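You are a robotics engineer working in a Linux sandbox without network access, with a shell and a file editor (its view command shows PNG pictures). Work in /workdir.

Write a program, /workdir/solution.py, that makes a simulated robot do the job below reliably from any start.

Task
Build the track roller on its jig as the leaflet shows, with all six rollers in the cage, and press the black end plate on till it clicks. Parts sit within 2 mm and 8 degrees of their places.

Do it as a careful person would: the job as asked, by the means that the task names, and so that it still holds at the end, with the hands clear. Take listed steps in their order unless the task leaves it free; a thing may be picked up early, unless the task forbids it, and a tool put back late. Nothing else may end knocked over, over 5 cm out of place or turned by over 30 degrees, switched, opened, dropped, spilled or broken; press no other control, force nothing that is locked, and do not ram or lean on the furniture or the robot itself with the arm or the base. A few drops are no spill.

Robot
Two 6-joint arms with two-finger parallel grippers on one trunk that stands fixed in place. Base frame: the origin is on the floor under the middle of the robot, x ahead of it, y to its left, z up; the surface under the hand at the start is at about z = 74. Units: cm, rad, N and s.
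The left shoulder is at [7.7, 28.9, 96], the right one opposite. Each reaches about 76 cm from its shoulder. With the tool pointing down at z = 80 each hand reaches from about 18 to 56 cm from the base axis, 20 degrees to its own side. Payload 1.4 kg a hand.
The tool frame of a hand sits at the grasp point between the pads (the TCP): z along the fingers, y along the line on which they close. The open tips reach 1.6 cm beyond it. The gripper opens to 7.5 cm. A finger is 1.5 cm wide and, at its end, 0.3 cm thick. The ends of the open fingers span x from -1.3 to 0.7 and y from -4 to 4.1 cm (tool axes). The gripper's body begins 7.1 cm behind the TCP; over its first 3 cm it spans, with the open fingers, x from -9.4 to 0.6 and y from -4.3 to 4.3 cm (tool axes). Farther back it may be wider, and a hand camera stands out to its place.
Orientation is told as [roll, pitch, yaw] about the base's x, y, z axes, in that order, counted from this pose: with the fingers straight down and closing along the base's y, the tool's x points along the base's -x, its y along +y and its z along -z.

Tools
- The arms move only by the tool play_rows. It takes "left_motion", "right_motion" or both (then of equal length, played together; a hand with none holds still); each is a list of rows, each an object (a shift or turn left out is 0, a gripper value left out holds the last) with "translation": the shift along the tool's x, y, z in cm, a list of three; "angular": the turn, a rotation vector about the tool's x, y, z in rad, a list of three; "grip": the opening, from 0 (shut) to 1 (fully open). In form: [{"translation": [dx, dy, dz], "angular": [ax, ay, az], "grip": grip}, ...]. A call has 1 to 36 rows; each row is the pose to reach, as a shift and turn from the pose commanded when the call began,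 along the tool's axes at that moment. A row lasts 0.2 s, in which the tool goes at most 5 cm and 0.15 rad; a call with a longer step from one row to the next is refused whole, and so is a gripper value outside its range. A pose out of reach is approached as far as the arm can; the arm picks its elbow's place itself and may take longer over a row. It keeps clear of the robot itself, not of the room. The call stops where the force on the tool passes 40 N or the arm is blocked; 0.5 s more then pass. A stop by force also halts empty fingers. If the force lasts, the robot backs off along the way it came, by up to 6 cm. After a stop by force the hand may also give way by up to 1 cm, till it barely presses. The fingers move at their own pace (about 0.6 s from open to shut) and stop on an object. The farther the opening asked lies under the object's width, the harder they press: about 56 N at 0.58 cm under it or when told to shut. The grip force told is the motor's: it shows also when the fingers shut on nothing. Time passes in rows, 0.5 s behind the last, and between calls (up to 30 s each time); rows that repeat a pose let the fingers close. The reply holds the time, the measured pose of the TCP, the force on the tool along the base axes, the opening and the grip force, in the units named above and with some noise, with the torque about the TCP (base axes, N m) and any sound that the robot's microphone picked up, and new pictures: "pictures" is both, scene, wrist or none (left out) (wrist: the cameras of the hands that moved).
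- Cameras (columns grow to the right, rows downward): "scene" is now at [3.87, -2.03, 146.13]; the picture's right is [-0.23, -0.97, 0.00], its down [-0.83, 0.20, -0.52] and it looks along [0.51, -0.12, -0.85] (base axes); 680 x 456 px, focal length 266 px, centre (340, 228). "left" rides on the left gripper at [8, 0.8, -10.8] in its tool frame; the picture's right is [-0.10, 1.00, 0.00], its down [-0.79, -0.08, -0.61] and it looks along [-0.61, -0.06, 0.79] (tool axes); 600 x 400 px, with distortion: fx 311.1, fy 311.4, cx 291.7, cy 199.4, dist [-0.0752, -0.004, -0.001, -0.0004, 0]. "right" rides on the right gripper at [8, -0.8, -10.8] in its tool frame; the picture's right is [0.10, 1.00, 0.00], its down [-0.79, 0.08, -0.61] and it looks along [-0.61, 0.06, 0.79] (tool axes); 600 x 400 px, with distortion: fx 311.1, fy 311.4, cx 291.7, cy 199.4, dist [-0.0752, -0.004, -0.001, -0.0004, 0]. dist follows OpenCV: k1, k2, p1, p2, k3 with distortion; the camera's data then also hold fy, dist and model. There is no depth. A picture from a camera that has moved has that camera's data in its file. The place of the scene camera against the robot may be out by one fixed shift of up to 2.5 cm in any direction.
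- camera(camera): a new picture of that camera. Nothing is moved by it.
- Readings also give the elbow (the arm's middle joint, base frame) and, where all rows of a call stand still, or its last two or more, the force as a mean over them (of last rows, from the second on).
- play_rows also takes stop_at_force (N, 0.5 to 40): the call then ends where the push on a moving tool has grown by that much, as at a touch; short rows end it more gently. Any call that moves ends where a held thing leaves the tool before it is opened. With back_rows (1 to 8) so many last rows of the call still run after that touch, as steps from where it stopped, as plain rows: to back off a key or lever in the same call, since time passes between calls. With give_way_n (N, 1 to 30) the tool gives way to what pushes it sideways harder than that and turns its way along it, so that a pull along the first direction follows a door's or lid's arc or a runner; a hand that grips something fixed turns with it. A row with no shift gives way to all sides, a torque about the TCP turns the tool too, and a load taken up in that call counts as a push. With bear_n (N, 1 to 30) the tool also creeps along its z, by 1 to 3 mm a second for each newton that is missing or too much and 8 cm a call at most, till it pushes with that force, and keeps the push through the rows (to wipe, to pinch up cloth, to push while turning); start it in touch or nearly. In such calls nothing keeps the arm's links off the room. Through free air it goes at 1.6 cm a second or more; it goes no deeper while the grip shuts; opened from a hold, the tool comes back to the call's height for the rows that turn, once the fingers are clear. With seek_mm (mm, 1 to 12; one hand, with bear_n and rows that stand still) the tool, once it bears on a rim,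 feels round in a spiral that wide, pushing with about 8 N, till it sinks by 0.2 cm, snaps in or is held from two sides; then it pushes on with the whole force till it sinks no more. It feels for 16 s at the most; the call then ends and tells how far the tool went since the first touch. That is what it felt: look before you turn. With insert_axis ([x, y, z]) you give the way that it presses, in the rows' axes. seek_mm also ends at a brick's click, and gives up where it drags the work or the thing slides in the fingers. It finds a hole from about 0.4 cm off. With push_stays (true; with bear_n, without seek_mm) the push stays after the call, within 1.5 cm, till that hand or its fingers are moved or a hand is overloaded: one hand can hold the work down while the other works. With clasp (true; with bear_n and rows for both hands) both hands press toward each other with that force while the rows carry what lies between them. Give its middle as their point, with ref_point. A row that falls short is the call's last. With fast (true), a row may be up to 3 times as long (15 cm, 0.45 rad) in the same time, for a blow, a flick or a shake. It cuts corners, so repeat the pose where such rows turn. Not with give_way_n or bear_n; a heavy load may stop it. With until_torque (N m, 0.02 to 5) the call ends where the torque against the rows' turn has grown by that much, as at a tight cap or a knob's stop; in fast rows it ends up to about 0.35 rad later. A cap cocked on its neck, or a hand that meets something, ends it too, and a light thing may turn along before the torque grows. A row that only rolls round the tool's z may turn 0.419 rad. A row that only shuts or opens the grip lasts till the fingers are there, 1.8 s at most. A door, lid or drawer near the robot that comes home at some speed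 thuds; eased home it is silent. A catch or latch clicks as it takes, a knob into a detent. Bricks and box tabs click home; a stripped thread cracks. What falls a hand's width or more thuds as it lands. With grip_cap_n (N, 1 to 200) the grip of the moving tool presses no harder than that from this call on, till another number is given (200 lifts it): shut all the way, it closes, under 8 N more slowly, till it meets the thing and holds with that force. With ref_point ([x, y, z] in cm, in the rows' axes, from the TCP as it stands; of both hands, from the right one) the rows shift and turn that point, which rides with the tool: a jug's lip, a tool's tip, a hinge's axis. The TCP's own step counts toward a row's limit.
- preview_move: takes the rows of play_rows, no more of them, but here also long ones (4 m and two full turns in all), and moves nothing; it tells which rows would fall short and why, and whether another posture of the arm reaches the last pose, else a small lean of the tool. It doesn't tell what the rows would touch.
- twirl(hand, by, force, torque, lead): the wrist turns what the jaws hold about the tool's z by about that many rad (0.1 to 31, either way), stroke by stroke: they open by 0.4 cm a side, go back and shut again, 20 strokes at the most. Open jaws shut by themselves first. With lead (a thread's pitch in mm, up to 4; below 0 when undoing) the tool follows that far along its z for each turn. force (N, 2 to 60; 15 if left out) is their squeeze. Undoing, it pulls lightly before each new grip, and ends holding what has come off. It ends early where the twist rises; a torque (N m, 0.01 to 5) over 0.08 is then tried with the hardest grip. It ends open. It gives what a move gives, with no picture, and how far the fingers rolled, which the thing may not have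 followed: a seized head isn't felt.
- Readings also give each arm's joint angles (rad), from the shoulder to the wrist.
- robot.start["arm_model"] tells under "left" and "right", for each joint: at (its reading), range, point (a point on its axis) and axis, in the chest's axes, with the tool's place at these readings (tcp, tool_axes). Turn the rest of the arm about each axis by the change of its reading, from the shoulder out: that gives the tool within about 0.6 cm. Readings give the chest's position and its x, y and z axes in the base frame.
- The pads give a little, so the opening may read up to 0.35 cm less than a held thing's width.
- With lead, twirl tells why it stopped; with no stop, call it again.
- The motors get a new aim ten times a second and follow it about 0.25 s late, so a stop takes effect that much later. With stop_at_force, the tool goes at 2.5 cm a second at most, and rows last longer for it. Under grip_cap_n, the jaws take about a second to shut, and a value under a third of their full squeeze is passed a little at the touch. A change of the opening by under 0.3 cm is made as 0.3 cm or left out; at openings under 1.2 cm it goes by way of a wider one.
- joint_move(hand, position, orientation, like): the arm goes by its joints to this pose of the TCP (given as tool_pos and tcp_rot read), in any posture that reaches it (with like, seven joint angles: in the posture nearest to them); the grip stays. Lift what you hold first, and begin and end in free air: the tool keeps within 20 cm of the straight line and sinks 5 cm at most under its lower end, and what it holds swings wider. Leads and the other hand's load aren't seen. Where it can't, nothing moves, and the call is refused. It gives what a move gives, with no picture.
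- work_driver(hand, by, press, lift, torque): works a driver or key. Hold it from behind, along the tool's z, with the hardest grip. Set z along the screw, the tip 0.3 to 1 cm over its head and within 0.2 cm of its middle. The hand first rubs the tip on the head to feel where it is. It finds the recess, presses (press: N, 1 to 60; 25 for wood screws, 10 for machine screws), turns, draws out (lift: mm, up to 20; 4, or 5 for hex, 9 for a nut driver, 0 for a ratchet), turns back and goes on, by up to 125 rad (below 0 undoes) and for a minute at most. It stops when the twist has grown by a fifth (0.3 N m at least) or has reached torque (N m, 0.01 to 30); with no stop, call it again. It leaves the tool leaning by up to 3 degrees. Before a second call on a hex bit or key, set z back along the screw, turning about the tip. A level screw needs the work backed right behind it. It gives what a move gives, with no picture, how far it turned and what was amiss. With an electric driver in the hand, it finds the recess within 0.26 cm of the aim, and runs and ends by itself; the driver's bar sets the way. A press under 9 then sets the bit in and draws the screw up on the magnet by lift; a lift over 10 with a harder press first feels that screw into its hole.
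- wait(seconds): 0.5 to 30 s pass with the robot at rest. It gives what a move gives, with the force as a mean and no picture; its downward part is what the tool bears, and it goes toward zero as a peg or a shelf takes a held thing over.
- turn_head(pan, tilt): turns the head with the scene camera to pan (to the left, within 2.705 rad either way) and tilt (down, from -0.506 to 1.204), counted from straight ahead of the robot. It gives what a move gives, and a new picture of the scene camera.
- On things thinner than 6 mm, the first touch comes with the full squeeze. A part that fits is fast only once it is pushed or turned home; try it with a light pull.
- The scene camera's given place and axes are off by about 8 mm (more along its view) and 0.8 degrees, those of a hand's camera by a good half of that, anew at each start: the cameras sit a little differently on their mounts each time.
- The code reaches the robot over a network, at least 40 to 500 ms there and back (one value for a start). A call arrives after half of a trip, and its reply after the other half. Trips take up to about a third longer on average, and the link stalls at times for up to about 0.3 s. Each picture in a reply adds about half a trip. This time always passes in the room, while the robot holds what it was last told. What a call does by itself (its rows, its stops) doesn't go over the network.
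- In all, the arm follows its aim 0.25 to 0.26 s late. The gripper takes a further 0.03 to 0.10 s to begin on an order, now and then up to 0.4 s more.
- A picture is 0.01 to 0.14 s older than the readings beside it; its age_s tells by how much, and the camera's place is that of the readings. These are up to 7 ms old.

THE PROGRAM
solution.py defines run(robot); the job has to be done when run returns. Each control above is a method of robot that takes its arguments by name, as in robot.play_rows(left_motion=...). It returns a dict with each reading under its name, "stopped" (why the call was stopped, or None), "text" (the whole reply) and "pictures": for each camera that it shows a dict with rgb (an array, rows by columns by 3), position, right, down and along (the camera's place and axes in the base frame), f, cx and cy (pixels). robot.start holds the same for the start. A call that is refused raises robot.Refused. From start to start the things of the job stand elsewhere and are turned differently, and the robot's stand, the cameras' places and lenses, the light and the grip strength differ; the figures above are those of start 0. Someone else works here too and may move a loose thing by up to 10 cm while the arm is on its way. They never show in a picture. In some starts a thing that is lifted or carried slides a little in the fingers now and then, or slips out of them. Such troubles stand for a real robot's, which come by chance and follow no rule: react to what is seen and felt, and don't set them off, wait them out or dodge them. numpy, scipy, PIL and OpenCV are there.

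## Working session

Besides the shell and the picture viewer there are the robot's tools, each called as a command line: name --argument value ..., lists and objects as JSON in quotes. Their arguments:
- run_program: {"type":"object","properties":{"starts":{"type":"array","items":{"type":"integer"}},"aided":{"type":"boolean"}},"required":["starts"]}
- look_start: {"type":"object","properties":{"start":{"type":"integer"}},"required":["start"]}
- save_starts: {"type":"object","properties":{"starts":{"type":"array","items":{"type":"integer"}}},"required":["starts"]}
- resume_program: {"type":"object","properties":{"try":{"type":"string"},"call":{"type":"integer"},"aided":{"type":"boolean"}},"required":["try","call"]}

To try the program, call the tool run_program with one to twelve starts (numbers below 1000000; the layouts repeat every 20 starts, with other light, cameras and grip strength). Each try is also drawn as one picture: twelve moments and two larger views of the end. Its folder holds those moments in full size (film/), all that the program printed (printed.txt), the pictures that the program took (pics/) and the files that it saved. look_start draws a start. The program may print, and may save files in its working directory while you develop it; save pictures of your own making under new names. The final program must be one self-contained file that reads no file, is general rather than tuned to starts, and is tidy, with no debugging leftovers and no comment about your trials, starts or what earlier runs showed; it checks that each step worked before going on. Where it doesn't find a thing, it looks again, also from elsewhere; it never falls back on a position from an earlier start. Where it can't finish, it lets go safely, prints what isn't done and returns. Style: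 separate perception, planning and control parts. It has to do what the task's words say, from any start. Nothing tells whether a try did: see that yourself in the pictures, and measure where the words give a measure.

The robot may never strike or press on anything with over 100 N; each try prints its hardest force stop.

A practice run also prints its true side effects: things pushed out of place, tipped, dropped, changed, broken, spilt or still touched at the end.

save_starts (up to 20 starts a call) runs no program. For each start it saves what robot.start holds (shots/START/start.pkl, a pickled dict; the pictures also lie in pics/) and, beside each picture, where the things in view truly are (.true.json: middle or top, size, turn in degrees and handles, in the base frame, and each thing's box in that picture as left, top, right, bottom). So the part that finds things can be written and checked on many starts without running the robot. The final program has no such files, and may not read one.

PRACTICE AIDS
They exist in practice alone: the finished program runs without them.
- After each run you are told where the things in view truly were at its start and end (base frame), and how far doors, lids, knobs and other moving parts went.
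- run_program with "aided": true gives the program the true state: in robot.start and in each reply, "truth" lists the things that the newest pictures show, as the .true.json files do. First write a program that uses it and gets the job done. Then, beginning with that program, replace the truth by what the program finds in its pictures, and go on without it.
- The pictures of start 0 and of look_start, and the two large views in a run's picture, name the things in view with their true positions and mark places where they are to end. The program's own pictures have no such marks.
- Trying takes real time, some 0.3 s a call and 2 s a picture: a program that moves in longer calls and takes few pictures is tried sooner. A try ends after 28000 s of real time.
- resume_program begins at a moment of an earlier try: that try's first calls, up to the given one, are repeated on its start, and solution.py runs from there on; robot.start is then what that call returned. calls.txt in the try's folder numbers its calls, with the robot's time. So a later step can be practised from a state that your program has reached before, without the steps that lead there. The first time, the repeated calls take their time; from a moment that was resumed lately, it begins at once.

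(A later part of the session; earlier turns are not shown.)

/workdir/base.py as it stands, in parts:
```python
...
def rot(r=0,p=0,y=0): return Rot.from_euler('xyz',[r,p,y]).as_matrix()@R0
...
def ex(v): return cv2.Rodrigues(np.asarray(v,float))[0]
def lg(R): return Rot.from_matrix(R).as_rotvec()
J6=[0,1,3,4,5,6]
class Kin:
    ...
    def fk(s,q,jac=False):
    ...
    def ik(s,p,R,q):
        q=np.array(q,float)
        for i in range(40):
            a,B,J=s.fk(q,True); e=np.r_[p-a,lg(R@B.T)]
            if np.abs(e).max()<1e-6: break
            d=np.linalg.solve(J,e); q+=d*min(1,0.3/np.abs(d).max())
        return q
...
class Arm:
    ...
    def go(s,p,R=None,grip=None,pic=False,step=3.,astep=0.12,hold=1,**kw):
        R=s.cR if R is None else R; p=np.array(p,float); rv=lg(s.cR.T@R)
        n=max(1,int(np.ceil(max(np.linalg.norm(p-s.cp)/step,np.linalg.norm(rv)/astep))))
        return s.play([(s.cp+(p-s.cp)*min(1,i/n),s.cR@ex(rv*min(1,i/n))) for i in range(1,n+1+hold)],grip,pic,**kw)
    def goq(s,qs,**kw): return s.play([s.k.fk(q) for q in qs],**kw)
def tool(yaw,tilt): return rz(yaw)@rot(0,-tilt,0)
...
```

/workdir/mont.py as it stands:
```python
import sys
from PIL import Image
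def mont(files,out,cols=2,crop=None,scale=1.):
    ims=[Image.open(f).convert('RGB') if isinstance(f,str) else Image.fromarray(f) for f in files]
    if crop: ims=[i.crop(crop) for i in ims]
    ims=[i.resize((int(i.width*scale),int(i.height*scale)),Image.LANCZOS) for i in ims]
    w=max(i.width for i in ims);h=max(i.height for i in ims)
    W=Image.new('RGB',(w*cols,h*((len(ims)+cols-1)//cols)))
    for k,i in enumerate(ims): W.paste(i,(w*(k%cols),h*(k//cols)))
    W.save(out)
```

View /workdir/a.png

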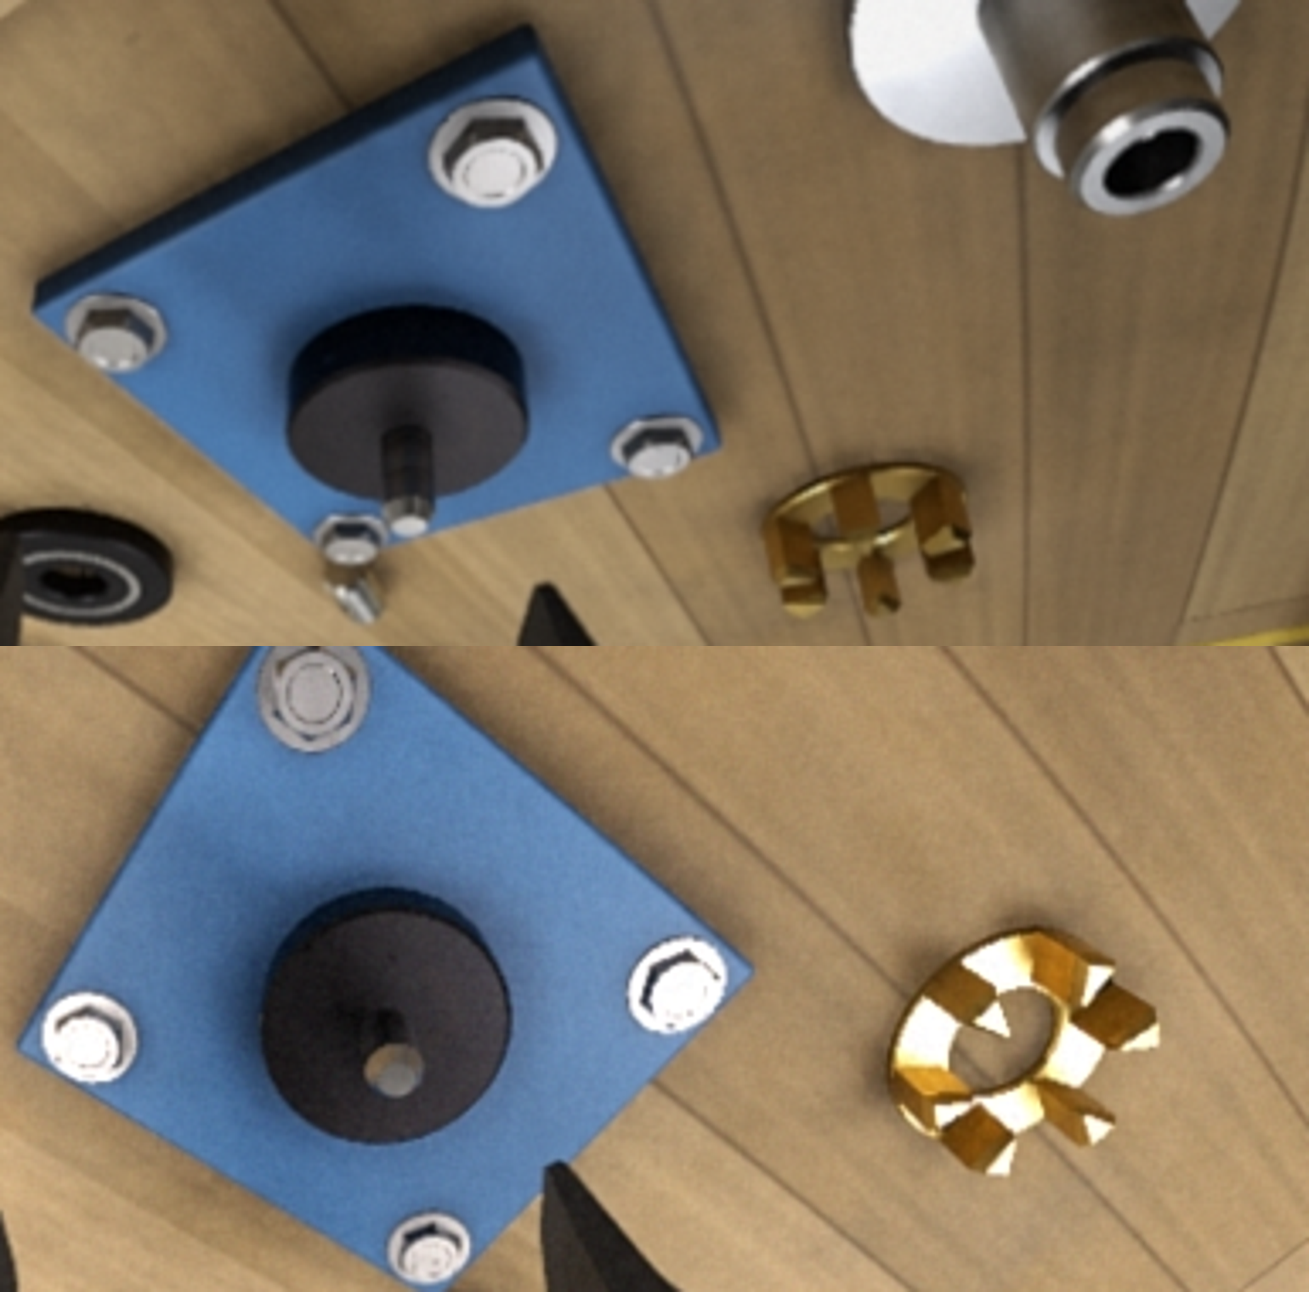

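```bash
cd /workdir; cat > vis.py <<'E'
import numpy as np, cv2, pickle
from base import *
from scipy.ndimage import map_coordinates, gaussian_filter1d
class Cam:
    def __init__(s,pic):
        s.rgb=pic['rgb']; s.img=pic['rgb'].astype(np.float32)
        s.f=np.array([pic['f'],pic.get('fy',pic['f'])]); s.c=np.array([pic['cx'],pic['cy']])+OFF
        s.dist=np.array(pic.get('dist',np.zeros(5)),float)
        U,_,V=np.linalg.svd(np.c_[pic['right'],pic['down'],pic['along']]); s.R=U@V; s.p=np.array(pic['position'],float)
        s.K=np.array([[s.f[0],0,s.c[0]],[0,s.f[1],s.c[1]],[0,0,1]])
    def pix(s,X):
        z=np.maximum(X[...,2],1e-3); x=X[...,0]/z;y=X[...,1]/z; r=np.minimum(x*x+y*y,2.5); k1,k2,p1,p2,k3=s.dist
        g=1+r*(k1+r*(k2+r*k3))
        return np.stack([x*g+2*p1*x*y+p2*(r+2*x*x),y*g+p1*(r+2*y*y)+2*p2*x*y],-1)*s.f+s.c
    def proj(s,X,R=None,p=None):
        return s.pix((np.asarray(X,float)-(s.p if p is None else p))@(s.R if R is None else R))
    def ray(s,uv):
        uv=np.asarray(uv,float); n=cv2.undistortPointsIter(uv.reshape(-1,1,2),s.K,s.dist,None,None,(3,20,1e-9)).reshape(uv.shape)
        return np.concatenate([n,np.ones(n.shape[:-1]+(1,))],-1)
    def plane(s,uv,z):
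        d=s.ray(uv)@s.R.T; return s.p+d*((z-s.p[2])/d[...,2:])
OFF=-0.5
def samp(ch,uv):
    m=uv.astype(np.float32).reshape(-1,uv.shape[-2],2) if uv.ndim>2 else uv.astype(np.float32)[None]
    o=cv2.remap(ch,m[...,0],m[...,1],cv2.INTER_CUBIC,borderMode=cv2.BORDER_REPLICATE)
    return o.reshape(uv.shape[:-1]+ch.shape[2:])
def find(ch,uv,n,rng,pol):
    t=np.arange(-rng-2,rng+2.01,0.5); pr=samp(ch,uv[:,None]+n[:,None]*t[None,:,None])
    g=gaussian_filter1d(pr,1.4,axis=1,order=1)*2
    if g.ndim==3: g=np.linalg.norm(g,axis=2)
    else: g=np.where(pol[:,None]==0,np.abs(g),g*pol[:,None])
    k=np.argmax(g[:,4:-4],1)+4; i=np.arange(len(k)); a,b,c=g[i,k-1],g[i,k],g[i,k+1]
    ok=(b>=a)&(b>=c); off=t[k]+0.25*(a-c)/np.minimum(a-2*b+c,-1e-6)
    h,w=ch.shape[:2]; e=uv+n*off[:,None]; ok&=(e[:,0]>3)&(e[:,0]<w-4)&(e[:,1]>3)&(e[:,1]<h-4)
    return off,np.where(ok,b,0)
def circle(r,z,n=48,a0=0,a1=2*np.pi):
    a=a0+(np.arange(n)+0.5)/n*(a1-a0); e=np.c_[np.cos(a),np.sin(a),0*a]
    return e*r+[0,0,z],np.c_[-e[:,1],e[:,0],0*a],e
def normals(cam,P,T,E,R=None,p=None):
    uv=cam.proj(P,R,p); t=cam.proj(P+0.01*T,R,p)-uv; t/=np.linalg.norm(t,axis=1)[:,None]+1e-12; n=np.c_[t[:,1],-t[:,0]]
    s=np.sign(((cam.proj(P+0.01*E,R,p)-uv)*n).sum(1)); return uv,n*s[:,None]
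def draw(cam,uvs,box,sc=4,cols=((255,0,0),(0,255,0),(255,0,255),(0,255,255),(255,255,0)),gain=1):
    x0,y0,x1,y1=[int(v) for v in box]
    M=np.array([[sc,0,-sc*x0],[0,sc,-sc*y0]],float)
    im=cv2.warpAffine((255*(cam.rgb/255.)**(1/gain)).astype(np.uint8),M,(int((x1-x0)*sc),int((y1-y0)*sc)),flags=cv2.INTER_CUBIC)
    for k,uv in enumerate(uvs):
        for u in np.reshape(uv,(-1,2)):
            if np.all(np.abs(u)<5000): cv2.circle(im,(int(round((u[0]-x0)*sc*16)),int(round((u[1]-y0)*sc*16))),16,cols[k%len(cols)],-1,cv2.LINE_AA,4)
    return im
def load(run): return pickle.load(open(f'runs/{run}/log.pkl','rb'))
E
cat > an2.py <<'E'
from vis import *
from mont import mont
from scipy.optimize import least_squares
def jigmodel(g,cp):
    a,b,rb,hb=g; s=np.linspace(-0.92,0.92,30); P=[];T=[];E=[]
    for e,t,u,v in (((1,0,0),(0,1,0),a,b),((-1,0,0),(0,1,0),a,b),((0,1,0),(1,0,0),b,a),((0,-1,0),(1,0,0),b,a)):
        e=np.array(e,float);t=np.array(t,float); P.append(e*u+np.outer(s*v,t)); T.append(np.tile(t,(30,1))); E.append(np.tile(e,(30,1)))
    p,t,e=circle(rb,0,60); far=((p-cp)*e).sum(1)>0; p[far,2]=hb
    return np.vstack(P+[p]),np.vstack(T+[t]),np.vstack(E+[e]),np.r_[-np.ones(120),np.ones(60)]
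def meas(cam,R,p,g,rng):
    ch=cam.img[...,2]-0.62*cam.img[...,0]
    P,T,E,pol=jigmodel(g,p); uv,n=normals(cam,P,T,E,R,p); off,st=find(ch,uv,n,rng,pol); e=uv+n*off[:,None]
    ins=samp(cam.img,e+n*pol[:,None]*3); out=samp(cam.img,e-n*pol[:,None]*3)
    ok=(st>5)&(ins[:,2]>1.25*ins[:,0])&(np.where(pol<0,out.sum(1)>70,True))
    return e,n,ok,p.copy()
def fit(cam,J,g):
    im=cam.img; m=((im[...,2]>1.35*im[...,0])&(im[...,2]>70)&(im[...,1]>1.15*im[...,0])).astype(np.uint8)
    nl,lab,st,ce=cv2.connectedComponentsWithStats(m); u=cam.proj(J)
    k=max(range(1,nl),key=lambda i:st[i,4]/(1+(np.linalg.norm(ce[i]-u)/40)**2))
    hull=cv2.convexHull(np.argwhere(lab==k)[:,::-1].copy())[:,0].astype(float)
    X=cam.plane(hull,J[2]); c=np.array(cv2.minAreaRect(X[:,:2].astype(np.float32))[0])
    R=cam.R.copy(); p=cam.p-np.r_[c,J[2]]
    for rng in (12,12,8,8,5,3,2,2):
        e,n,ok,cp=meas(cam,R,p,g,rng); P=jigmodel(g,cp)[0]
        f=lambda x:((cam.proj(P,ex(x[:3])@R,ex(x[:3])@p+x[3:])-e)*n).sum(1)[ok]
        x=least_squares(f,np.zeros(6),loss='cauchy',f_scale=rng/6).x; res=f(x); R=ex(x[:3])@R;p=ex(x[:3])@p+x[3:]
    return R,p,res,ok
if __name__=='__main__':
    J=np.array([32.3,0,74.8]); g=np.array([5.2,5.2,2.2,1.2]); V=[]
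    for run in ('006_start2','006_start22'):
        for n,k,d in load(run)[1:]:
            if d['tag'] in('jig','jig2'): V.append((run,d,Cam(d['pictures'][d['side']])))
    for it in range(3):
        F=[fit(c,J,g) for _,_,c in V]; S=[i for i,f in enumerate(F) if np.median(np.abs(f[2]))<0.5 and f[3].sum()>110][::2]
        M=[meas(V[i][2],F[i][0],F[i][1],g,3) for i in S]
        def f(x):
            gg=np.r_[g[0],x[:3]]; o=[]
            for j,i in enumerate(S):
                e,n,ok,cp=M[j]; y=x[3+6*j:9+6*j]; o.append(((V[i][2].proj(jigmodel(gg,cp)[0],ex(y[:3])@F[i][0],F[i][1]+y[3:])-e)*n).sum(1)[ok])
            return np.concatenate(o)
        r=least_squares(f,np.r_[g[1:],np.zeros(6*len(S))],loss='cauchy',f_scale=0.4,max_nfev=8); g[1:]=r.x[:3]; print(len(S),g,np.median(np.abs(r.fun)))
    F=[fit(c,J,g) for _,_,c in V]
    pickle.dump((g,F),open('F.pkl','wb'))
    for (run,d,c),(R,p,res,ok) in zip(V,F):
        dR=R@c.R.T; s=d['side']; tp=np.array(d[s+'_tool_pos']); Rt=rot(*d[s+'_tcp_rot'])
        print(run[-3:],s[0],ok.sum(),'%.2f'%np.median(np.abs(res)),np.round(np.degrees(lg(dR)),1),'tool',np.round(np.degrees(Rt.T@lg(dR)),1),'tcp err',np.round(J+p+dR@(tp-c.p)-tp,2))
E
time python3 an2.py
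```

```text
39 [5.2   5.663 2.373 1.296] 0.16599784996786743
42 [5.2   5.839 2.446 1.341] 0.13044287564467455
42 [5.2   5.866 2.455 1.351] 0.10926227185452975
rt2 r 149 0.10 [ 0.1  0.2 -0.9] tool [0.3 0.  0.8] tcp err [-2.45 -0.2   1.04]
rt2 r 161 0.09 [-0.1 -0.1 -0.7] tool [ 0.4 -0.   0.6] tcp err [-3.21  0.42  1.5 ]
rt2 r 124 0.17 [-0.1  0.9 -0.8] tool [-0.8  0.   0.9] tcp err [-1.24  0.33  2.11]
rt2 r 159 0.13 [-0.5 -0.1 -1. ] tool [0.1 0.5 1. ] tcp err [-2.28 -0.04  1.69]
rt2 r 146 0.10 [-0.9 -1.5 -1.2] tool [0.1 1.6 1.3] tcp err [-2.21  1.54  2.36]
rt2 r 156 0.09 [-0.4  0.2 -0.6] tool [0.2 0.4 0.6] tcp err [-2.96 -0.67  1.68]
rt2 r 157 0.08 [-0.3  0.2 -0.9] tool [0.2 0.3 0.9] tcp err [-2.93 -0.79  1.68]
rt2 r 156 0.08 [-0.1 -0.3 -0.9] tool [ 0.4 -0.1  0.9] tcp err [-3.31  0.63  2.72]
rt2 r 126 0.14 [-0.3  0.6 -0.7] tool [-0.3  0.4  0.9] tcp err [-1.64 -0.05  1.7 ]
rt2 r 144 0.11 [-0.6 -0.6 -1. ] tool [ 0.6 -0.8  0.8] tcp err [-3.77  2.2   2.2 ]
rt2 r 156 0.11 [-0.2 -1.3 -0.8] tool [ 0.2 -1.2  0.9] tcp err [-2.09  1.15  2.94]
rt2 r 151 0.12 [-2.  -0.7 -1. ] tool [ 1.7 -1.2  1. ] tcp err [-2.97  2.72  2.73]
rt2 r 152 0.10 [-1.2 -0.6 -0.9] tool [ 0.7 -1.2  0.8] tcp err [-3.39  2.6   2.42]
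rt2 r 149 0.11 [-1.3 -0.6 -1.1] tool [ 0.7 -1.3  0.9] tcp err [-3.33  2.54  2.5 ]
rt2 r 158 0.11 [-0.8 -0.5 -0.8] tool [ 0.6 -0.9  0.6] tcp err [-2.6   2.68  1.33]
rt2 r 151 0.13 [-0.1 -0.9 -0.9] tool [ 0.9 -0.   0.9] tcp err [-2.23  0.27  3.26]
rt2 r 154 0.08 [-0.2 -0.3 -0.6] tool [ 0.3 -0.2  0.6] tcp err [-2.43  0.89  1.92]
rt2 r 157 0.11 [-1.3 -0.6 -0.7] tool [ 0.9 -1.   0.8] tcp err [-2.32  1.93  2.19]
rt2 r 158 0.10 [-0.2  0.2 -1.1] tool [0.4 0.3 1.1] tcp err [-3.08 -0.67  2.03]
rt2 r 151 0.08 [-0.2 -0.2 -0.6] tool [ 0.3 -0.1  0.5] tcp err [-3.52  0.63  3.11]
rt2 r 151 0.09 [-0.4 -0.1 -0.9] tool [ 0.5 -0.   0.8] tcp err [-3.32  0.58  3.1 ]
rt2 l 156 0.10 [-1.  -2.7  0.4] tool [ 1.  -2.7 -0.5] tcp err [-5.02  0.39  4.08]
rt2 l 158 0.09 [-0.6 -2.8  0.2] tool [-2.6  1.4 -0.1] tcp err [-0.95  1.9   3.44]
rt2 l 163 0.13 [ 0.2 -3.5 -0.2] tool [ 2.1 -2.8  0.2] tcp err [-2.91 -0.45  2.93]
rt2 l 160 0.12 [-0.8 -4.9 -0.2] tool [ 0.4 -4.9  0.3] tcp err [-3.13  1.61  3.11]
rt2 l 152 0.10 [-0.2 -3.   1.3] tool [-3.  -1.2  0.3] tcp err [-3.8   4.67  2.69]
rt2 l 163 0.11 [-0.2 -2.8  0.3] tool [-2.8 -0.5 -0.4] tcp err [-1.57  2.91  4.48]
rt2 l 161 0.10 [-0.3 -2.9  0.1] tool [-2.8 -0.5 -0.3] tcp err [-1.64  2.76  4.51]
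rt2 l 165 0.10 [-0.  -3.4  0.3] tool [-0.  -3.4 -0.3] tcp err [-3.51  0.38  2.91]
rt2 l 146 0.13 [ 0.1 -2.9  0.9] tool [-2.9 -0.1  0.8] tcp err [-3.06  4.4   2.06]
rt2 l 162 0.11 [-0.8 -3.1  0.4] tool [ 1.2 -2.9 -0.6] tcp err [-4.27  0.09  3.12]
rt2 l 168 0.15 [-0.2 -3.8  0.1] tool [-3.1 -2.1 -0.3] tcp err [-2.61  2.18  3.62]
rt2 l 156 0.14 [-1.5 -4.3  0. ] tool [-1.4 -4.3 -0.2] tcp err [-3.91  2.2   3.55]
rt2 l 161 0.09 [-0.6 -2.9  0.4] tool [ 0.3 -3.  -0.5] tcp err [-4.3   0.62  2.75]
rt2 l 162 0.09 [-0.6 -3.   0.4] tool [ 0.3 -3.1 -0.5] tcp err [-4.36  0.59  2.84]
rt2 l 158 0.15 [ 0.6 -3.3 -0.2] tool [-1.7  2.6  1.2] tcp err [0.   4.46 2.36]
rt2 l 155 0.11 [ 0.2 -2.8  0.5] tool [-2.3  1.4  0.9] tcp err [-0.65  4.06  2.19]
rt2 l 161 0.10 [-0.5 -3.4  0.4] tool [-3.4  0.7 -0.1] tcp err [-2.33  3.48  3.2 ]
rt2 l 157 0.12 [-0.9 -2.9  0.4] tool [ 1.2 -2.7 -0.7] tcp err [-5.03 -0.65  3.66]
rt2 l 153 0.10 [ 0.2 -3.1  0.8] tool [-2.7 -1.6  0.4] tcp err [-3.36  4.    2.49]
rt2 l 156 0.09 [-3.  -4.3  0.2] tool [-4.7  0.8 -2.1] tcp err [-3.54  1.89  4.56]
rt2 l 156 0.09 [-2.8 -4.2 -0.2] tool [-4.7  0.9 -1.8] tcp err [-3.54  1.68  4.56]
t22 r 150 0.09 [-0.2  0.4 -0.2] tool [-0.   0.4  0.3] tcp err [-2.85 -1.83  1.98]
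t22 r 162 0.10 [-0.4  0.4 -0.1] tool [0.1 0.6 0.1] tcp err [-3.95 -1.05  2.64]
t22 r 145 0.13 [-0.5  1.1 -0.3] tool [-1.1  0.3  0.4] tcp err [-0.52 -0.52  3.51]
t22 r 160 0.14 [-0.9  0.3 -0.4] tool [-0.3  0.8  0.4] tcp err [-1.62 -0.96  3.16]
t22 r 157 0.11 [-1.2 -1.2 -0.8] tool [-0.1  1.7  0.7] tcp err [-1.83  1.83  4.  ]
t22 r 159 0.10 [-0.6  0.4  0. ] tool [-0.2  0.7  0.1] tcp err [-2.66 -2.2   2.78]
t22 r 162 0.10 [-0.5  0.3 -0.1] tool [-0.1  0.6  0.2] tcp err [-2.72 -2.2   2.76]
t22 r 161 0.09 [-0.2  0.2 -0.3] tool [-0.   0.3  0.3] tcp err [-3.35 -0.6   4.14]
t22 r 132 0.11 [-0.5  1.  -0.2] tool [-0.8  0.6  0.5] tcp err [-1.12 -1.46  2.8 ]
t22 r 157 0.11 [-0.4 -0.2 -0.4] tool [ 0.4 -0.3  0.2] tcp err [-5.35  2.14  3.23]
t22 r 160 0.10 [ 0.3 -1.  -0.4] tool [-0.3 -1.   0.4] tcp err [-2.57  0.2   4.5 ]
t22 r 156 0.15 [-1.5 -0.1 -0.5] tool [ 1.4 -0.6  0.4] tcp err [-3.94  2.13  4.26]
t22 r 158 0.10 [-0.9 -0.1 -0.3] tool [ 0.6 -0.7  0.2] tcp err [-4.72  2.64  3.68]
t22 r 161 0.11 [-0.8 -0.3 -0.2] tool [ 0.4 -0.7  0.1] tcp err [-4.79  2.67  3.75]
t22 r 159 0.10 [-0.5 -0.2 -0.1] tool [ 0.4 -0.4  0. ] tcp err [-4.19  2.69  2.38]
t22 r 158 0.14 [-0.3  0.2 -0.3] tool [-0.1  0.3  0.3] tcp err [-1.55 -0.71  4.74]
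t22 r 165 0.09 [-0.1  0.1 -0. ] tool [0.  0.1 0. ] tcp err [-3.16 -0.26  3.3 ]
t22 r 164 0.12 [-0.7 -0.3 -0.1] tool [ 0.6 -0.6  0.2] tcp err [-3.28  1.38  3.74]
t22 r 162 0.08 [-0.5  0.4 -0.4] tool [0.  0.6 0.5] tcp err [-3.06 -2.23  3.09]
t22 r 159 0.09 [0.  0.3 0.1] tool [-0.1  0.3 -0. ] tcp err [-4.32 -0.51  4.45]
t22 r 158 0.09 [-0.2  0.4 -0.2] tool [0.1 0.4 0.2] tcp err [-4.18 -0.45  4.47]
t22 l 158 0.12 [-1.1 -3.   0.5] tool [ 1.  -3.  -0.6] tcp err [-4.04  0.36  3.79]
t22 l 151 0.13 [-0.8 -2.4  0.3] tool [-2.3  1.  -0.2] tcp err [-1.19  1.24  3.01]
t22 l 157 0.13 [ 0.3 -3.7 -0. ] tool [ 2.2 -3.1  0. ] tcp err [-2.18  0.05  2.51]
t22 l 163 0.14 [-1.  -5.  -0.1] tool [ 0.7 -5.1  0.2] tcp err [-2.26  1.62  2.53]
t22 l 154 0.12 [-0.4 -2.9  1.2] tool [-2.8 -1.5  0.3] tcp err [-3.26  3.79  2.66]
t22 l 164 0.12 [-0.3 -2.3  0.5] tool [-2.2 -0.5 -0.6] tcp err [-1.19  2.12  4.02]
t22 l 159 0.11 [-0.5 -2.3  0.3] tool [-2.2 -0.6 -0.4] tcp err [-1.22  2.1   4.01]
t22 l 163 0.10 [-0.2 -3.5  0.5] tool [ 0.1 -3.5 -0.5] tcp err [-2.51  0.39  2.52]
t22 l 149 0.12 [-0.2 -2.7  0.9] tool [-2.7 -0.4  0.7] tcp err [-2.76  3.48  2.03]
t22 l 162 0.10 [-1.1 -3.1  0.4] tool [ 1.5 -2.9 -0.6] tcp err [-3.27  0.26  2.91]
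t22 l 167 0.16 [-0.6 -3.8  0.2] tool [-2.9 -2.5 -0.5] tcp err [-1.95  1.55  3.18]
t22 l 158 0.15 [-1.7 -4.3  0.2] tool [-1.2 -4.4 -0.3] tcp err [-3.14  1.8   3.09]
t22 l 163 0.09 [-0.7 -3.   0.4] tool [ 0.4 -3.  -0.5] tcp err [-3.27  0.6   2.42]
t22 l 161 0.09 [-0.7 -3.1  0.5] tool [ 0.4 -3.1 -0.5] tcp err [-3.37  0.47  2.47]
t22 l 160 0.11 [ 0.7 -2.6 -0.3] tool [-1.2  2.2  1. ] tcp err [-0.27  3.67  2.3 ]
t22 l 146 0.13 [ 0.1 -2.3  0.4] tool [-1.9  1.1  0.8] tcp err [-0.81  3.17  2.15]
t22 l 161 0.12 [-0.7 -3.   0.4] tool [-3.1  0.3 -0.1] tcp err [-2.38  2.65  2.81]
t22 l 160 0.09 [-0.9 -3.1  0.5] tool [ 1.3 -3.  -0.8] tcp err [-4.   -0.58  3.41]
t22 l 154 0.12 [-0.1 -2.9  0.8] tool [-2.4 -1.8  0.3] tcp err [-2.59  3.24  2.44]
t22 l 154 0.12 [-3.  -4.2  0.3] tool [-4.7  0.7 -2.1] tcp err [-3.77  1.41  3.86]
t22 l 157 0.10 [-2.9 -4.2  0. ] tool [-4.6  0.8 -1.9] tcp err [-3.74  1.27  3.82]
real	0m47.700s
user	0m50.445s
sys	0m0.966s
```

```bash
cd /workdir; cat > an3.py <<'E'
from vis import *
from scipy.optimize import least_squares
g,F=pickle.load(open('F.pkl','rb')); V=[]
for run in ('006_start2','006_start22'):
    L=load(run)
    for n,k,d in L[1:]:
        if d['tag'] in('jig','jig2'): V.append((run,d,Cam(d['pictures'][d['side']]),L[0][2]))
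def grav(K,q):
    R=np.eye(3);t=np.zeros(3);P=[];A=[]
    for i in range(6):
        P.append(R@K.pt[i]+t);A.append(R@K.ax[i]); r=ex(K.ax[i]*(q[i]-K.q0[i])); t=t+R@(K.pt[i]-r@K.pt[i]); R=R@r
    p=R@K.p0+t; Rt=R@K.R0
    M=[(1,1.4,(P[1]+P[2])/2),(2,0.9,P[2]*0.4+P[3]*0.6),(3,0.4,P[4]),(4,0.4,P[5]),(5,0.7,p+Rt@[-3.5,0,-9])]
    return np.array([sum(m*9.81*np.cross(c-P[i],[0,0,-1])@A[i]/100 for j,m,c in M if j>=i) for i in range(6)])
for run in ('006_start2','006_start22'):
  for side in ('right','left'):
    I=[i for i,v in enumerate(V) if v[0]==run and v[1]['side']==side]; K=Kin(V[I[0]][3],side); D=[]
    for i in I:
        d=V[i][1]; c=V[i][2]; tp=np.array(d[side+'_tool_pos']); Rt=rot(*d[side+'_tcp_rot']); q=K.ik(tp,Rt,np.array(d[side+'_joint angles'])[J6])
        D.append((q,K.fk(q,True)[2],tp,Rt,c,F[i][0],F[i][1],grav(K,q),d['cq']-q))
    for name,use in (('off',[1,0,0,0]),('off+grav',[1,1,0,0]),('off+grav+lag',[1,1,1,0]),('off+grav+const',[1,1,0,1])):
        def f(x):
            o=[]
            for q,J,tp,Rt,c,R,p,tau,lag in D:
                e=J@(x[:6]*use[0]+x[6:12]*tau*use[1]+x[12:18]*np.tanh(lag/0.005)*use[2])+use[3]*x[28:34]
                dR=ex(e[3:]); Rc=dR@Rt@ex(x[18:21])@Rt.T@c.R; pc=tp+e[:3]+dR@(c.p-tp+Rt@x[21:24])
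                Rm=R; pm=p*(0.9+x[24])+[32.3+x[25],x[26],74.8]
                ee=Rc@Rm.T
                o.append(np.r_[lg(ee)*570,(pc+ee@(np.array([32.3,0,74.8])-pm)-[32.3,0,74.8])*10])
            return np.r_[np.concatenate(o),x[:18]*5,x[18:21]*60,x[21:24]*1.5,x[24:27]*[0,20,20],x[27],x[28:31]*0.1,x[31:34]*5]
        r=least_squares(f,np.zeros(34)); x=r.x; res=r.fun[:6*len(D)].reshape(-1,6)
        print(run,side,name,'rms(0.1deg,mm)',np.round(res.std(0),1),'scale %.4f'%(0.9+x[24]))
        print('    off',np.round(x[:6]*1000),'grav',np.round(x[6:12]*1000,1),'lag',np.round(x[12:18]*1000,1),'cam',np.round(np.degrees(x[18:21]),1),np.round(x[21:24],2),np.round(x[28:31],2),np.round(x[31:34]*1000))
E
time python3 an3.py
```

```text
006_start2 right off rms(0.1deg,mm) [4.9 4.  2.5 1.4 1.4 1.2] scale 0.8771
    off [27. 13. -6.  4.  7. 49.] grav [ 0. -0.  0.  0. -0.  0.] lag [ 0. -0.  0.  0. -0. -0.] cam [ 0.3 -0.5 -0.5] [0.08 0.4  0.47] [0. 0. 0.] [0. 0. 0.]
006_start2 right off+grav rms(0.1deg,mm) [4.9 4.  2.5 1.4 1.4 1.1] scale 0.8767
    off [28. 22. -5.  1.  8. 49.] grav [ -0.   -0.9   0.1  -4.5  -1.4 155.6] lag [-0.  0. -0.  0. -0. -0.] cam [ 0.3 -0.5 -0.5] [0.06 0.41 0.37] [0. 0. 0.] [0. 0. 0.]
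006_start2 right off+grav+lag rms(0.1deg,mm) [4.7 4.1 1.9 1.2 1.3 1.2] scale 0.8705
    off [ 26.  25. -27.  -1.   9.  43.] grav [  0.   -0.8   4.6 -10.1   0.7 223. ] lag [-4.7 -1.1 -2.3 -3.6  0.1 -1.4] cam [ 0.2 -0.4 -0.1] [0.   0.5  0.41] [0. 0. 0.] [0. 0. 0.]
006_start2 right off+grav+const rms(0.1deg,mm) [3.4 3.7 1.9 0.8 0.7 1.2] scale 0.8884
    off [  2.   8. -25.  23. -11.  32.] grav [ -0.    0.5   4.    6.1  14.6 -81.8] lag [ 0.  0.  0.  0. -0. -0.] cam [ 0.1 -0.5 -0.4] [0.07 0.18 0.19] [-0.86  1.49 -0.  ] [  3. -30.   7.]
006_start2 left off rms(0.1deg,mm) [5.2 5.6 1.7 4.5 2.6 3.4] scale 0.8859
    off [ 23. -70. 117. -93.  36.  20.] grav [-0. -0.  0. -0. -0.  0.] lag [-0. -0. -0.  0.  0.  0.] cam [-0.2  0.  -0.4] [ 0.61 -0.23 -0.79] [0. 0. 0.] [0. 0. 0.]
006_start2 left off+grav rms(0.1deg,mm) [4.5 4.6 1.4 4.5 2.5 2.3] scale 0.8690
    off [  25. -140.   44.  -86.   39.   36.] grav [  0.    5.5  15.9  26.8  23.5 -88. ] lag [-0. -0. -0. -0. -0. -0.] cam [ 0.1 -0.   0.4] [ 0.47 -0.07  0.19] [0. 0. 0.] [0. 0. 0.]
006_start2 left off+grav+lag rms(0.1deg,mm) [4.5 4.3 1.3 4.4 2.7 2.2] scale 0.8703
    off [  26. -147.   41.  -87.   41.   22.] grav [ -0.    6.3  16.6  30.6  11.1 -27.7] lag [-0.7 -2.2 -3.9 -1.5 -3.  -0.2] cam [ 0.2 -0.  -0.5] [ 0.51 -0.28  0.12] [0. 0. 0.] [0. 0. 0.]
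006_start2 left off+grav+const rms(0.1deg,mm) [2.9 4.8 1.3 1.6 1.3 1.6] scale 0.8829
    off [ 24. -44. -33. -21.  34.  29.] grav [ -0.    3.5   4.1  32.5   7.6 -73. ] lag [-0. -0. -0.  0.  0.  0.] cam [0.1 0.  0.8] [ 0.47 -0.08 -0.52] [-2.11  1.91 -0.56] [ -4. -11.  13.]
006_start22 right off rms(0.1deg,mm) [4.7 4.2 2.2 1.4 1.4 1.1] scale 0.8740
    off [26.  9.  1.  1.  4. 13.] grav [-0. -0. -0. -0.  0. -0.] lag [ 0.  0.  0. -0.  0. -0.] cam [ 0.  -0.2  0.9] [ 0.62  0.07 -0.82] [0. 0. 0.] [0. 0. 0.]
006_start22 right off+grav rms(0.1deg,mm) [4.7 4.1 2.2 1.4 1.4 1.1] scale 0.8739
    off [26. 12. -5.  1.  4. 13.] grav [  0.   -0.3   1.2  -0.7   2.8 261.1] lag [ 0.  0. -0. -0.  0.  0.] cam [ 0.  -0.2  0.9] [ 0.62  0.07 -0.82] [0. 0. 0.] [0. 0. 0.]
006_start22 right off+grav+lag rms(0.1deg,mm) [4.4 4.2 1.1 1.1 1.5 1.2] scale 0.8660
    off [ 25.  13. -32.  -1.   5.   8.] grav [ -0.   -0.    6.6  -8.2   8.8 297.2] lag [-4.7 -2.1 -2.7 -4.4  1.  -1.7] cam [-0.1 -0.1  1.2] [ 0.54  0.16 -0.74] [0. 0. 0.] [0. 0. 0.]
006_start22 right off+grav+const rms(0.1deg,mm) [3.2 3.7 1.8 0.8 0.7 1.2] scale 0.8869
    off [  1.   5. -30.  18. -12.  13.] grav [  0.    0.7   5.7   8.9  14.6 -43.2] lag [0. 0. 0. 0. 0. 0.] cam [-0.1 -0.2 -0.1] [ 0.65 -0.41 -1.  ] [-1.03  1.39  0.17] [  3. -26.   4.]
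006_start22 left off rms(0.1deg,mm) [5.3 6.6 1.6 4.3 2.5 3.2] scale 0.8845
    off [ 22. -66. 109. -88.  36.  25.] grav [-0. -0. -0. -0.  0.  0.] lag [-0.  0. -0.  0.  0.  0.] cam [-0.  -0.2 -0.2] [-0.03 -0.08 -0.3 ] [0. 0. 0.] [0. 0. 0.]
006_start22 left off+grav rms(0.1deg,mm) [4.4 5.7 1.3 4.4 2.4 2.2] scale 0.8669
    off [  24. -133.   33.  -82.   39.   43.] grav [ -0.    5.4  16.6  26.7  17.1 -64.9] lag [ 0.  0.  0.  0. -0.  0.] cam [ 0.3 -0.3  0.7] [-0.18  0.08  0.64] [0. 0. 0.] [0. 0. 0.]
006_start22 left off+grav+lag rms(0.1deg,mm) [4.4 5.1 1.2 4.3 2.7 2.3] scale 0.8668
    off [  25. -141.   30.  -85.   40.   25.] grav [ 0.   6.2 17.6 31.3  4.8 28.7] lag [-0.7 -2.8 -6.7 -3.8 -3.2 -0.3] cam [ 0.4 -0.3 -0.3] [-0.14 -0.14  0.56] [0. 0. 0.] [0. 0. 0.]
006_start22 left off+grav+const rms(0.1deg,mm) [3.1 5.7 1.2 1.7 1.4 1.8] scale 0.8797
    off [ 25. -46. -44. -13.  35.  37.] grav [  0.    3.8   5.6  32.4   6.2 -37.5] lag [-0.  0.  0. -0. -0.  0.] cam [ 0.3 -0.2  1. ] [-0.21  0.05 -0.1 ] [-1.86  1.8  -0.76] [ -8. -12.  12.]
real	0m6.302s
user	0m6.081s
sys	0m0.313s
```

```bash
cd /workdir; cat > e4.py <<'E'
def settle(A,pic=True,**kw):
    q0=A.cq.copy(); amp=np.array([0.012,0.03,0.026,0.022,0.02,0.024])
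    return A.goq([q0+amp*(1-i/20)*np.cos(i*np.pi/2) for i in range(21)],pic=pic,**kw)
def main(r):
    R=Arm(r,'right'); L=Arm(r,'left')
    R.go([28,-12,92],tool(0,0)); settle(R,pic=False)
    r.tag='finger'
    for p,y,t in (([28,-2,96],-1.57,0.9),([28,-5,94],-1.57,0.9)):
        L.go(np.array(p)+[6,10,0],tool(y,t),step=4,astep=0.14); d=L.go(np.array(p)+[6,3,0],tool(y,t),pic=True); print(d['stopped'],L.p)
    L.go([32,10,94],tool(-1.57,0.9)); 
    R.go([28,-12,92],tool(1.4,0),grip=0.16); d=L.go([33,2,94],tool(-1.57,0.9),pic=True); print(d['stopped'],L.p)
    L.go([30,30,96],tool(-0.8,0.3)); L.go([25,45,100],tool(0,0))
    r.tag='parts'
    R.go([28,-12,86],tool(0.8,0),grip=1)
    def look(A,X,yaw,tilt,h):
        Rm=tool(yaw,tilt); A.go(np.r_[A.cp[:2],85]); A.go([X[0],X[1],85],Rm)
        A.go([X[0],X[1],h+3],Rm); A.go([X[0],X[1],h],Rm,step=1); settle(A)
    look(R,[23.1,-4.2],1.2,0.0,77.3)
    look(R,[25.5,-1.2],0.9,0.45,80.0) if 0 else None
    look(R,[32.3,0],0.9,0.0,78.5)
    look(R,[32.3,0],0.9,0.5,78.5)
    look(R,[27.1,9.2],1.0,0.0,76.5)
    look(R,[27.1,9.2],1.0,0.5,76.5)
    look(R,[38.8,5.4],0.8,0.0,77.3)
    look(R,[40.1,-20.6],0.5,0.0,76.8)
    look(R,[44.7,1.2],0.6,0.2,76.5)
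    R.go(np.r_[R.cp[:2],86]); R.go([25,-45,100],tool(0,0))
    L.go([30,25,88],tool(-0.4,0))
    look(L,[43.6,14.6],-0.3,0.0,78.5)
    look(L,[43.6,14.6],-0.3,0.4,78.5)
    look(L,[27.1,9.2],-0.5,-0.5,78)
    look(L,[23.1,-4.2],-1.1,0.5,77.3)
E
cat base.py e4.py > solution.py
```

```text
(no output)
```

run_program --starts '[2]' --aided true

```text
start 2: the program ran to its end; ended at 168 s after 75 calls; force stops 0; side effects: none; picture: runs/007_start2/film.png
truly, at the start (base frame, cm): flanged inner race middle [23.1, -4.2, 75.8], turned 9.0 degrees; brass cage middle [27.1, 9.2, 74.9], turned 0.0 degrees; steel tyre middle [43.6, 14.6, 75.2], turned -7.0 degrees; bearing roller middle [50.3, 5.2, 75.0], turned -9.0 degrees; bearing roller middle [46.6, -4.9, 75.0], turned 47.0 degrees; bearing roller middle [45.8, -12.5, 75.0], turned 32.0 degrees; bearing roller middle [38.8, 5.4, 74.6], turned -12.0 degrees; bearing roller middle [40.1, -20.6, 75.0], turned 65.0 degrees; bearing roller middle [44.1, -23.7, 75.0], turned 18.0 degrees; black end plate middle [44.7, 1.2, 74.4], turned -108.0 degrees; red hose plug middle [28.4, 46.9, 74.7], turned -180.0 degrees; red steel type middle [34.9, -34.7, 77.0], turned 0.0 degrees; yellow hose plug middle [37.4, 44.9, 74.7], turned -180.0 degrees; blue steel type middle [34.9, -61.3, 77.0], turned 0.0 degrees; green hose plug middle [23.9, 33.9, 74.7], turned -180.0 degrees; white steel type middle [39.7, -34.7, 77.0], turned -180.0 degrees
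truly, at the end (base frame, cm): flanged inner race middle [23.1, -4.2, 75.8], turned 9.0 degrees; steel tyre middle [43.6, 14.6, 75.2], turned -7.0 degrees; bearing roller middle [50.3, 5.2, 75.0], turned -9.0 degrees; bearing roller middle [46.6, -4.9, 75.0], turned 47.0 degrees; bearing roller middle [45.8, -12.5, 75.0], turned 32.0 degrees; bearing roller middle [38.8, 5.4, 74.6], turned -12.0 degrees; bearing roller middle [40.1, -20.6, 75.0], turned 65.0 degrees; bearing roller middle [44.1, -23.7, 75.0], turned 18.0 degrees; black end plate middle [44.7, 1.2, 74.4], turned -108.0 degrees; roller block middle [32.3, -15.0, 74.6], turned -90.0 degrees; red steel type middle [34.9, -34.7, 77.0], turned 0.0 degrees; green steel type middle [34.9, -30.3, 77.0], turned -90.0 degrees; white steel type middle [39.7, -34.7, 77.0], turned -180.0 degrees; blue steel type middle [34.9, -61.3, 77.0], turned 0.0 degrees; type block middle [37.3, -32.5, 75.1], turned -90.0 degrees; purple steel type middle [39.7, -30.3, 77.0], turned -90.0 degrees
None [33.3   1.54 95.91]
None [33.29 -1.32 93.9 ]
None [32.43  2.55 93.81]
```

```bash
cd /workdir; python3 -c "
from vis import *
from mont import *
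L=load('007_start2')
ims=[Cam(d['pictures'][d['side']]) for n,k,d in L[1:] if d['tag']=='parts' and d.get('pictures')]
mont([draw(c,[],(220,100,380,260),2.4,gain=1.3) for c in ims],'a.png',4)
f=[Cam(d['pictures'][d['side']]) for n,k,d in L[1:] if d['tag']=='finger' and d.get('pictures')]
mont([draw(c,[],(150,0,550,400),1.2,gain=1.8) for c in f],'b.png',3)
"
```

```text
(no output)
```

View /workdir/a.png

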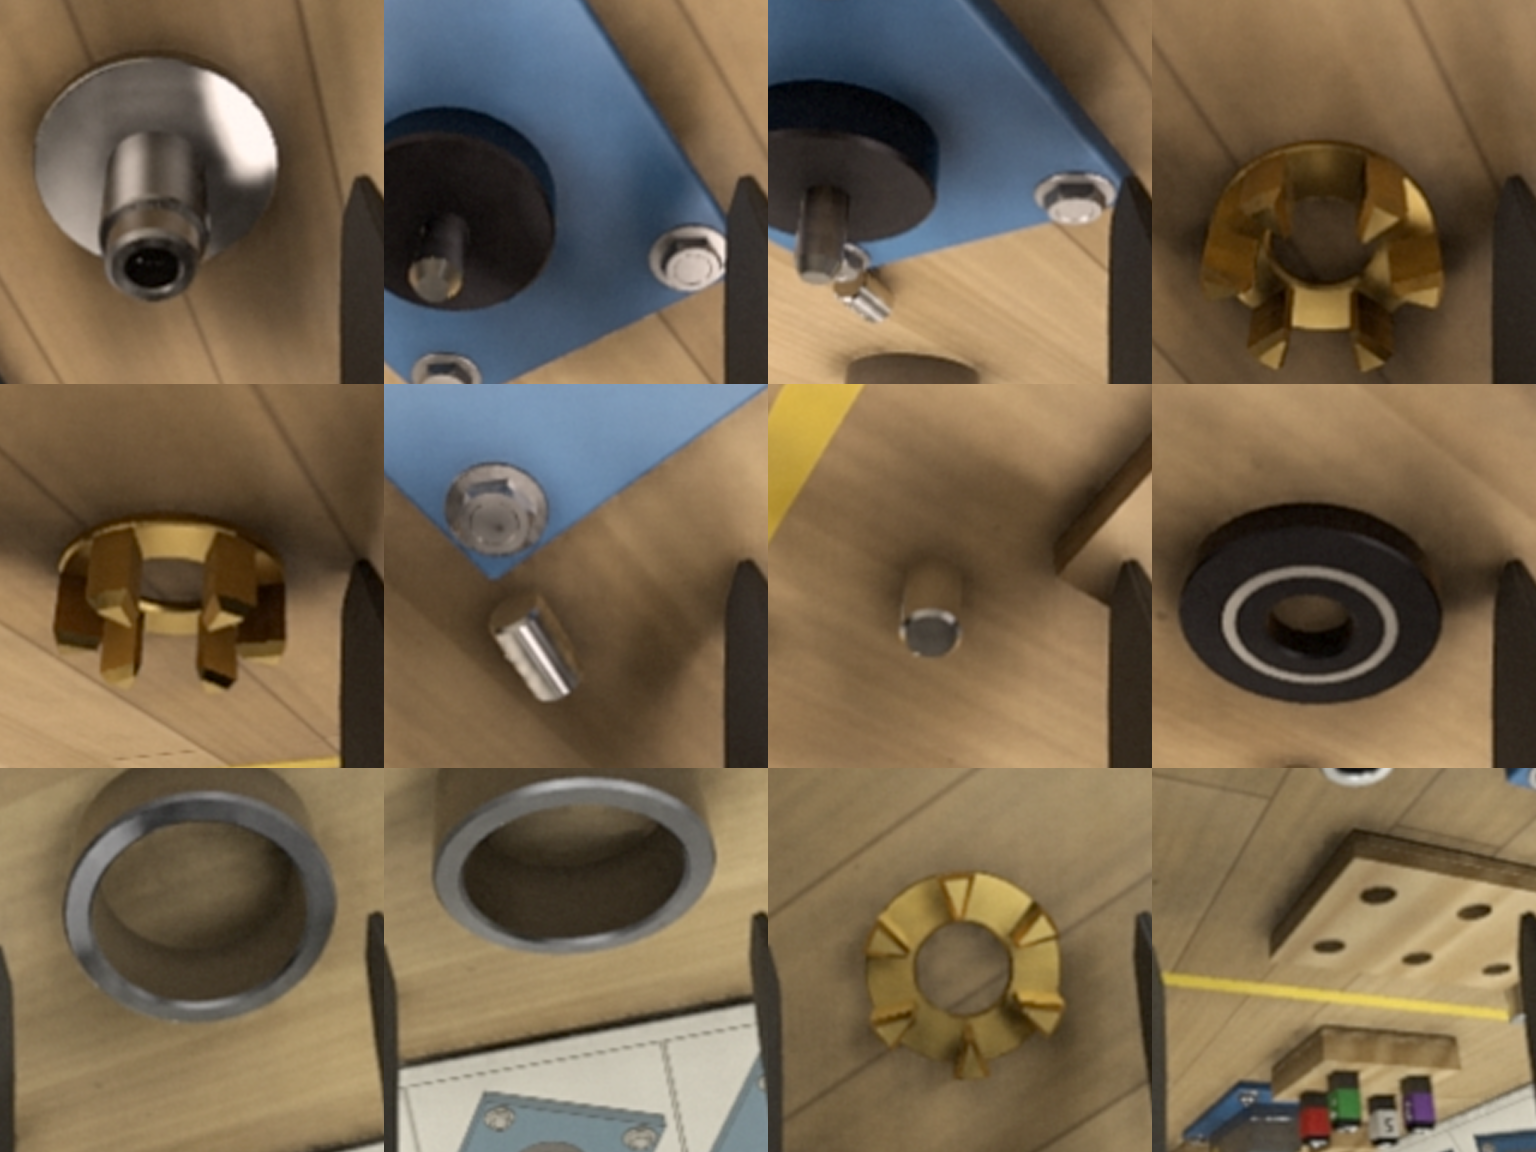

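View /workdir/b.png

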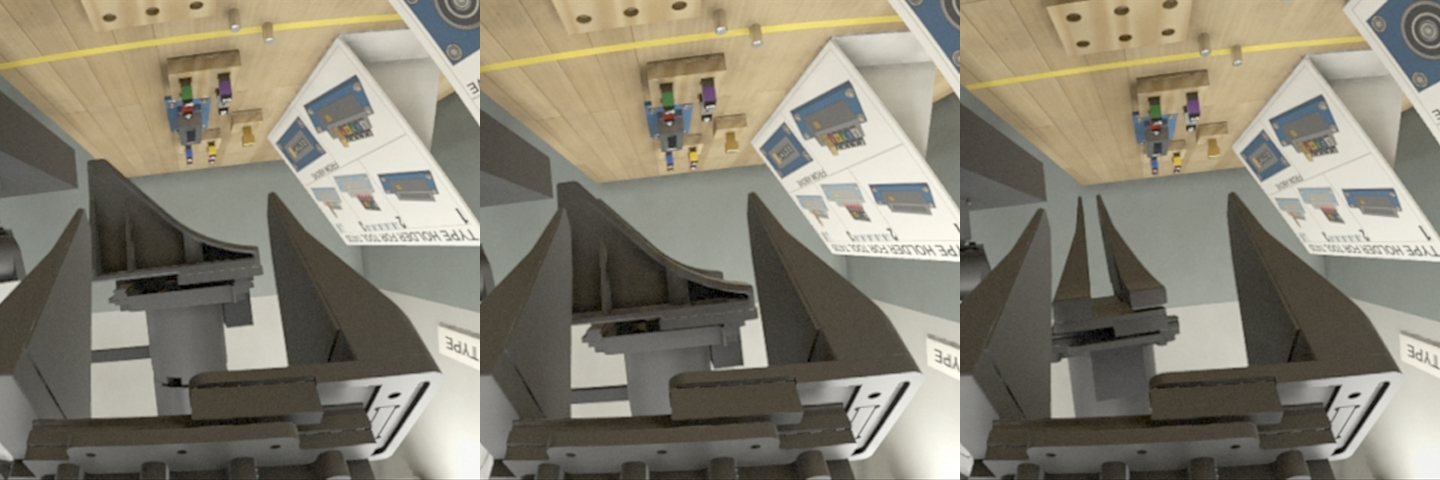

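```bash
cd /workdir; cat > an4.py <<'E'
from vis import *
from mont import *
L=load('007_start2')
D=[d for n,k,d in L[1:] if d['tag']=='finger' and d.get('pictures')]
o=[]
for d,mode in ((D[1],0),(D[2],1)):
    c=Cam(d['pictures']['left']); p=np.array(d['right_tool_pos']);R=rot(*d['right_tcp_rot'])
    s=45; a,b=np.meshgrid(np.arange(-10*s,4*s)/s,np.arange(-9*s,4*s)/s)
    X=np.stack([a,0*a+3.9,b],-1) if mode==0 else np.stack([0*a,a+3,b],-1)
    uv=c.proj(X@R.T+p).astype(np.float32)
    im=cv2.remap((255*(c.rgb/255.)**0.55).astype(np.uint8),uv[...,0],uv[...,1],cv2.INTER_CUBIC)
    im[::s,::3]=(255,0,0); im[::3,::s]=(255,0,0); o.append(im)
mont(o,'a.png',2)
E
python3 an4.py
```

```text
(no output)
```

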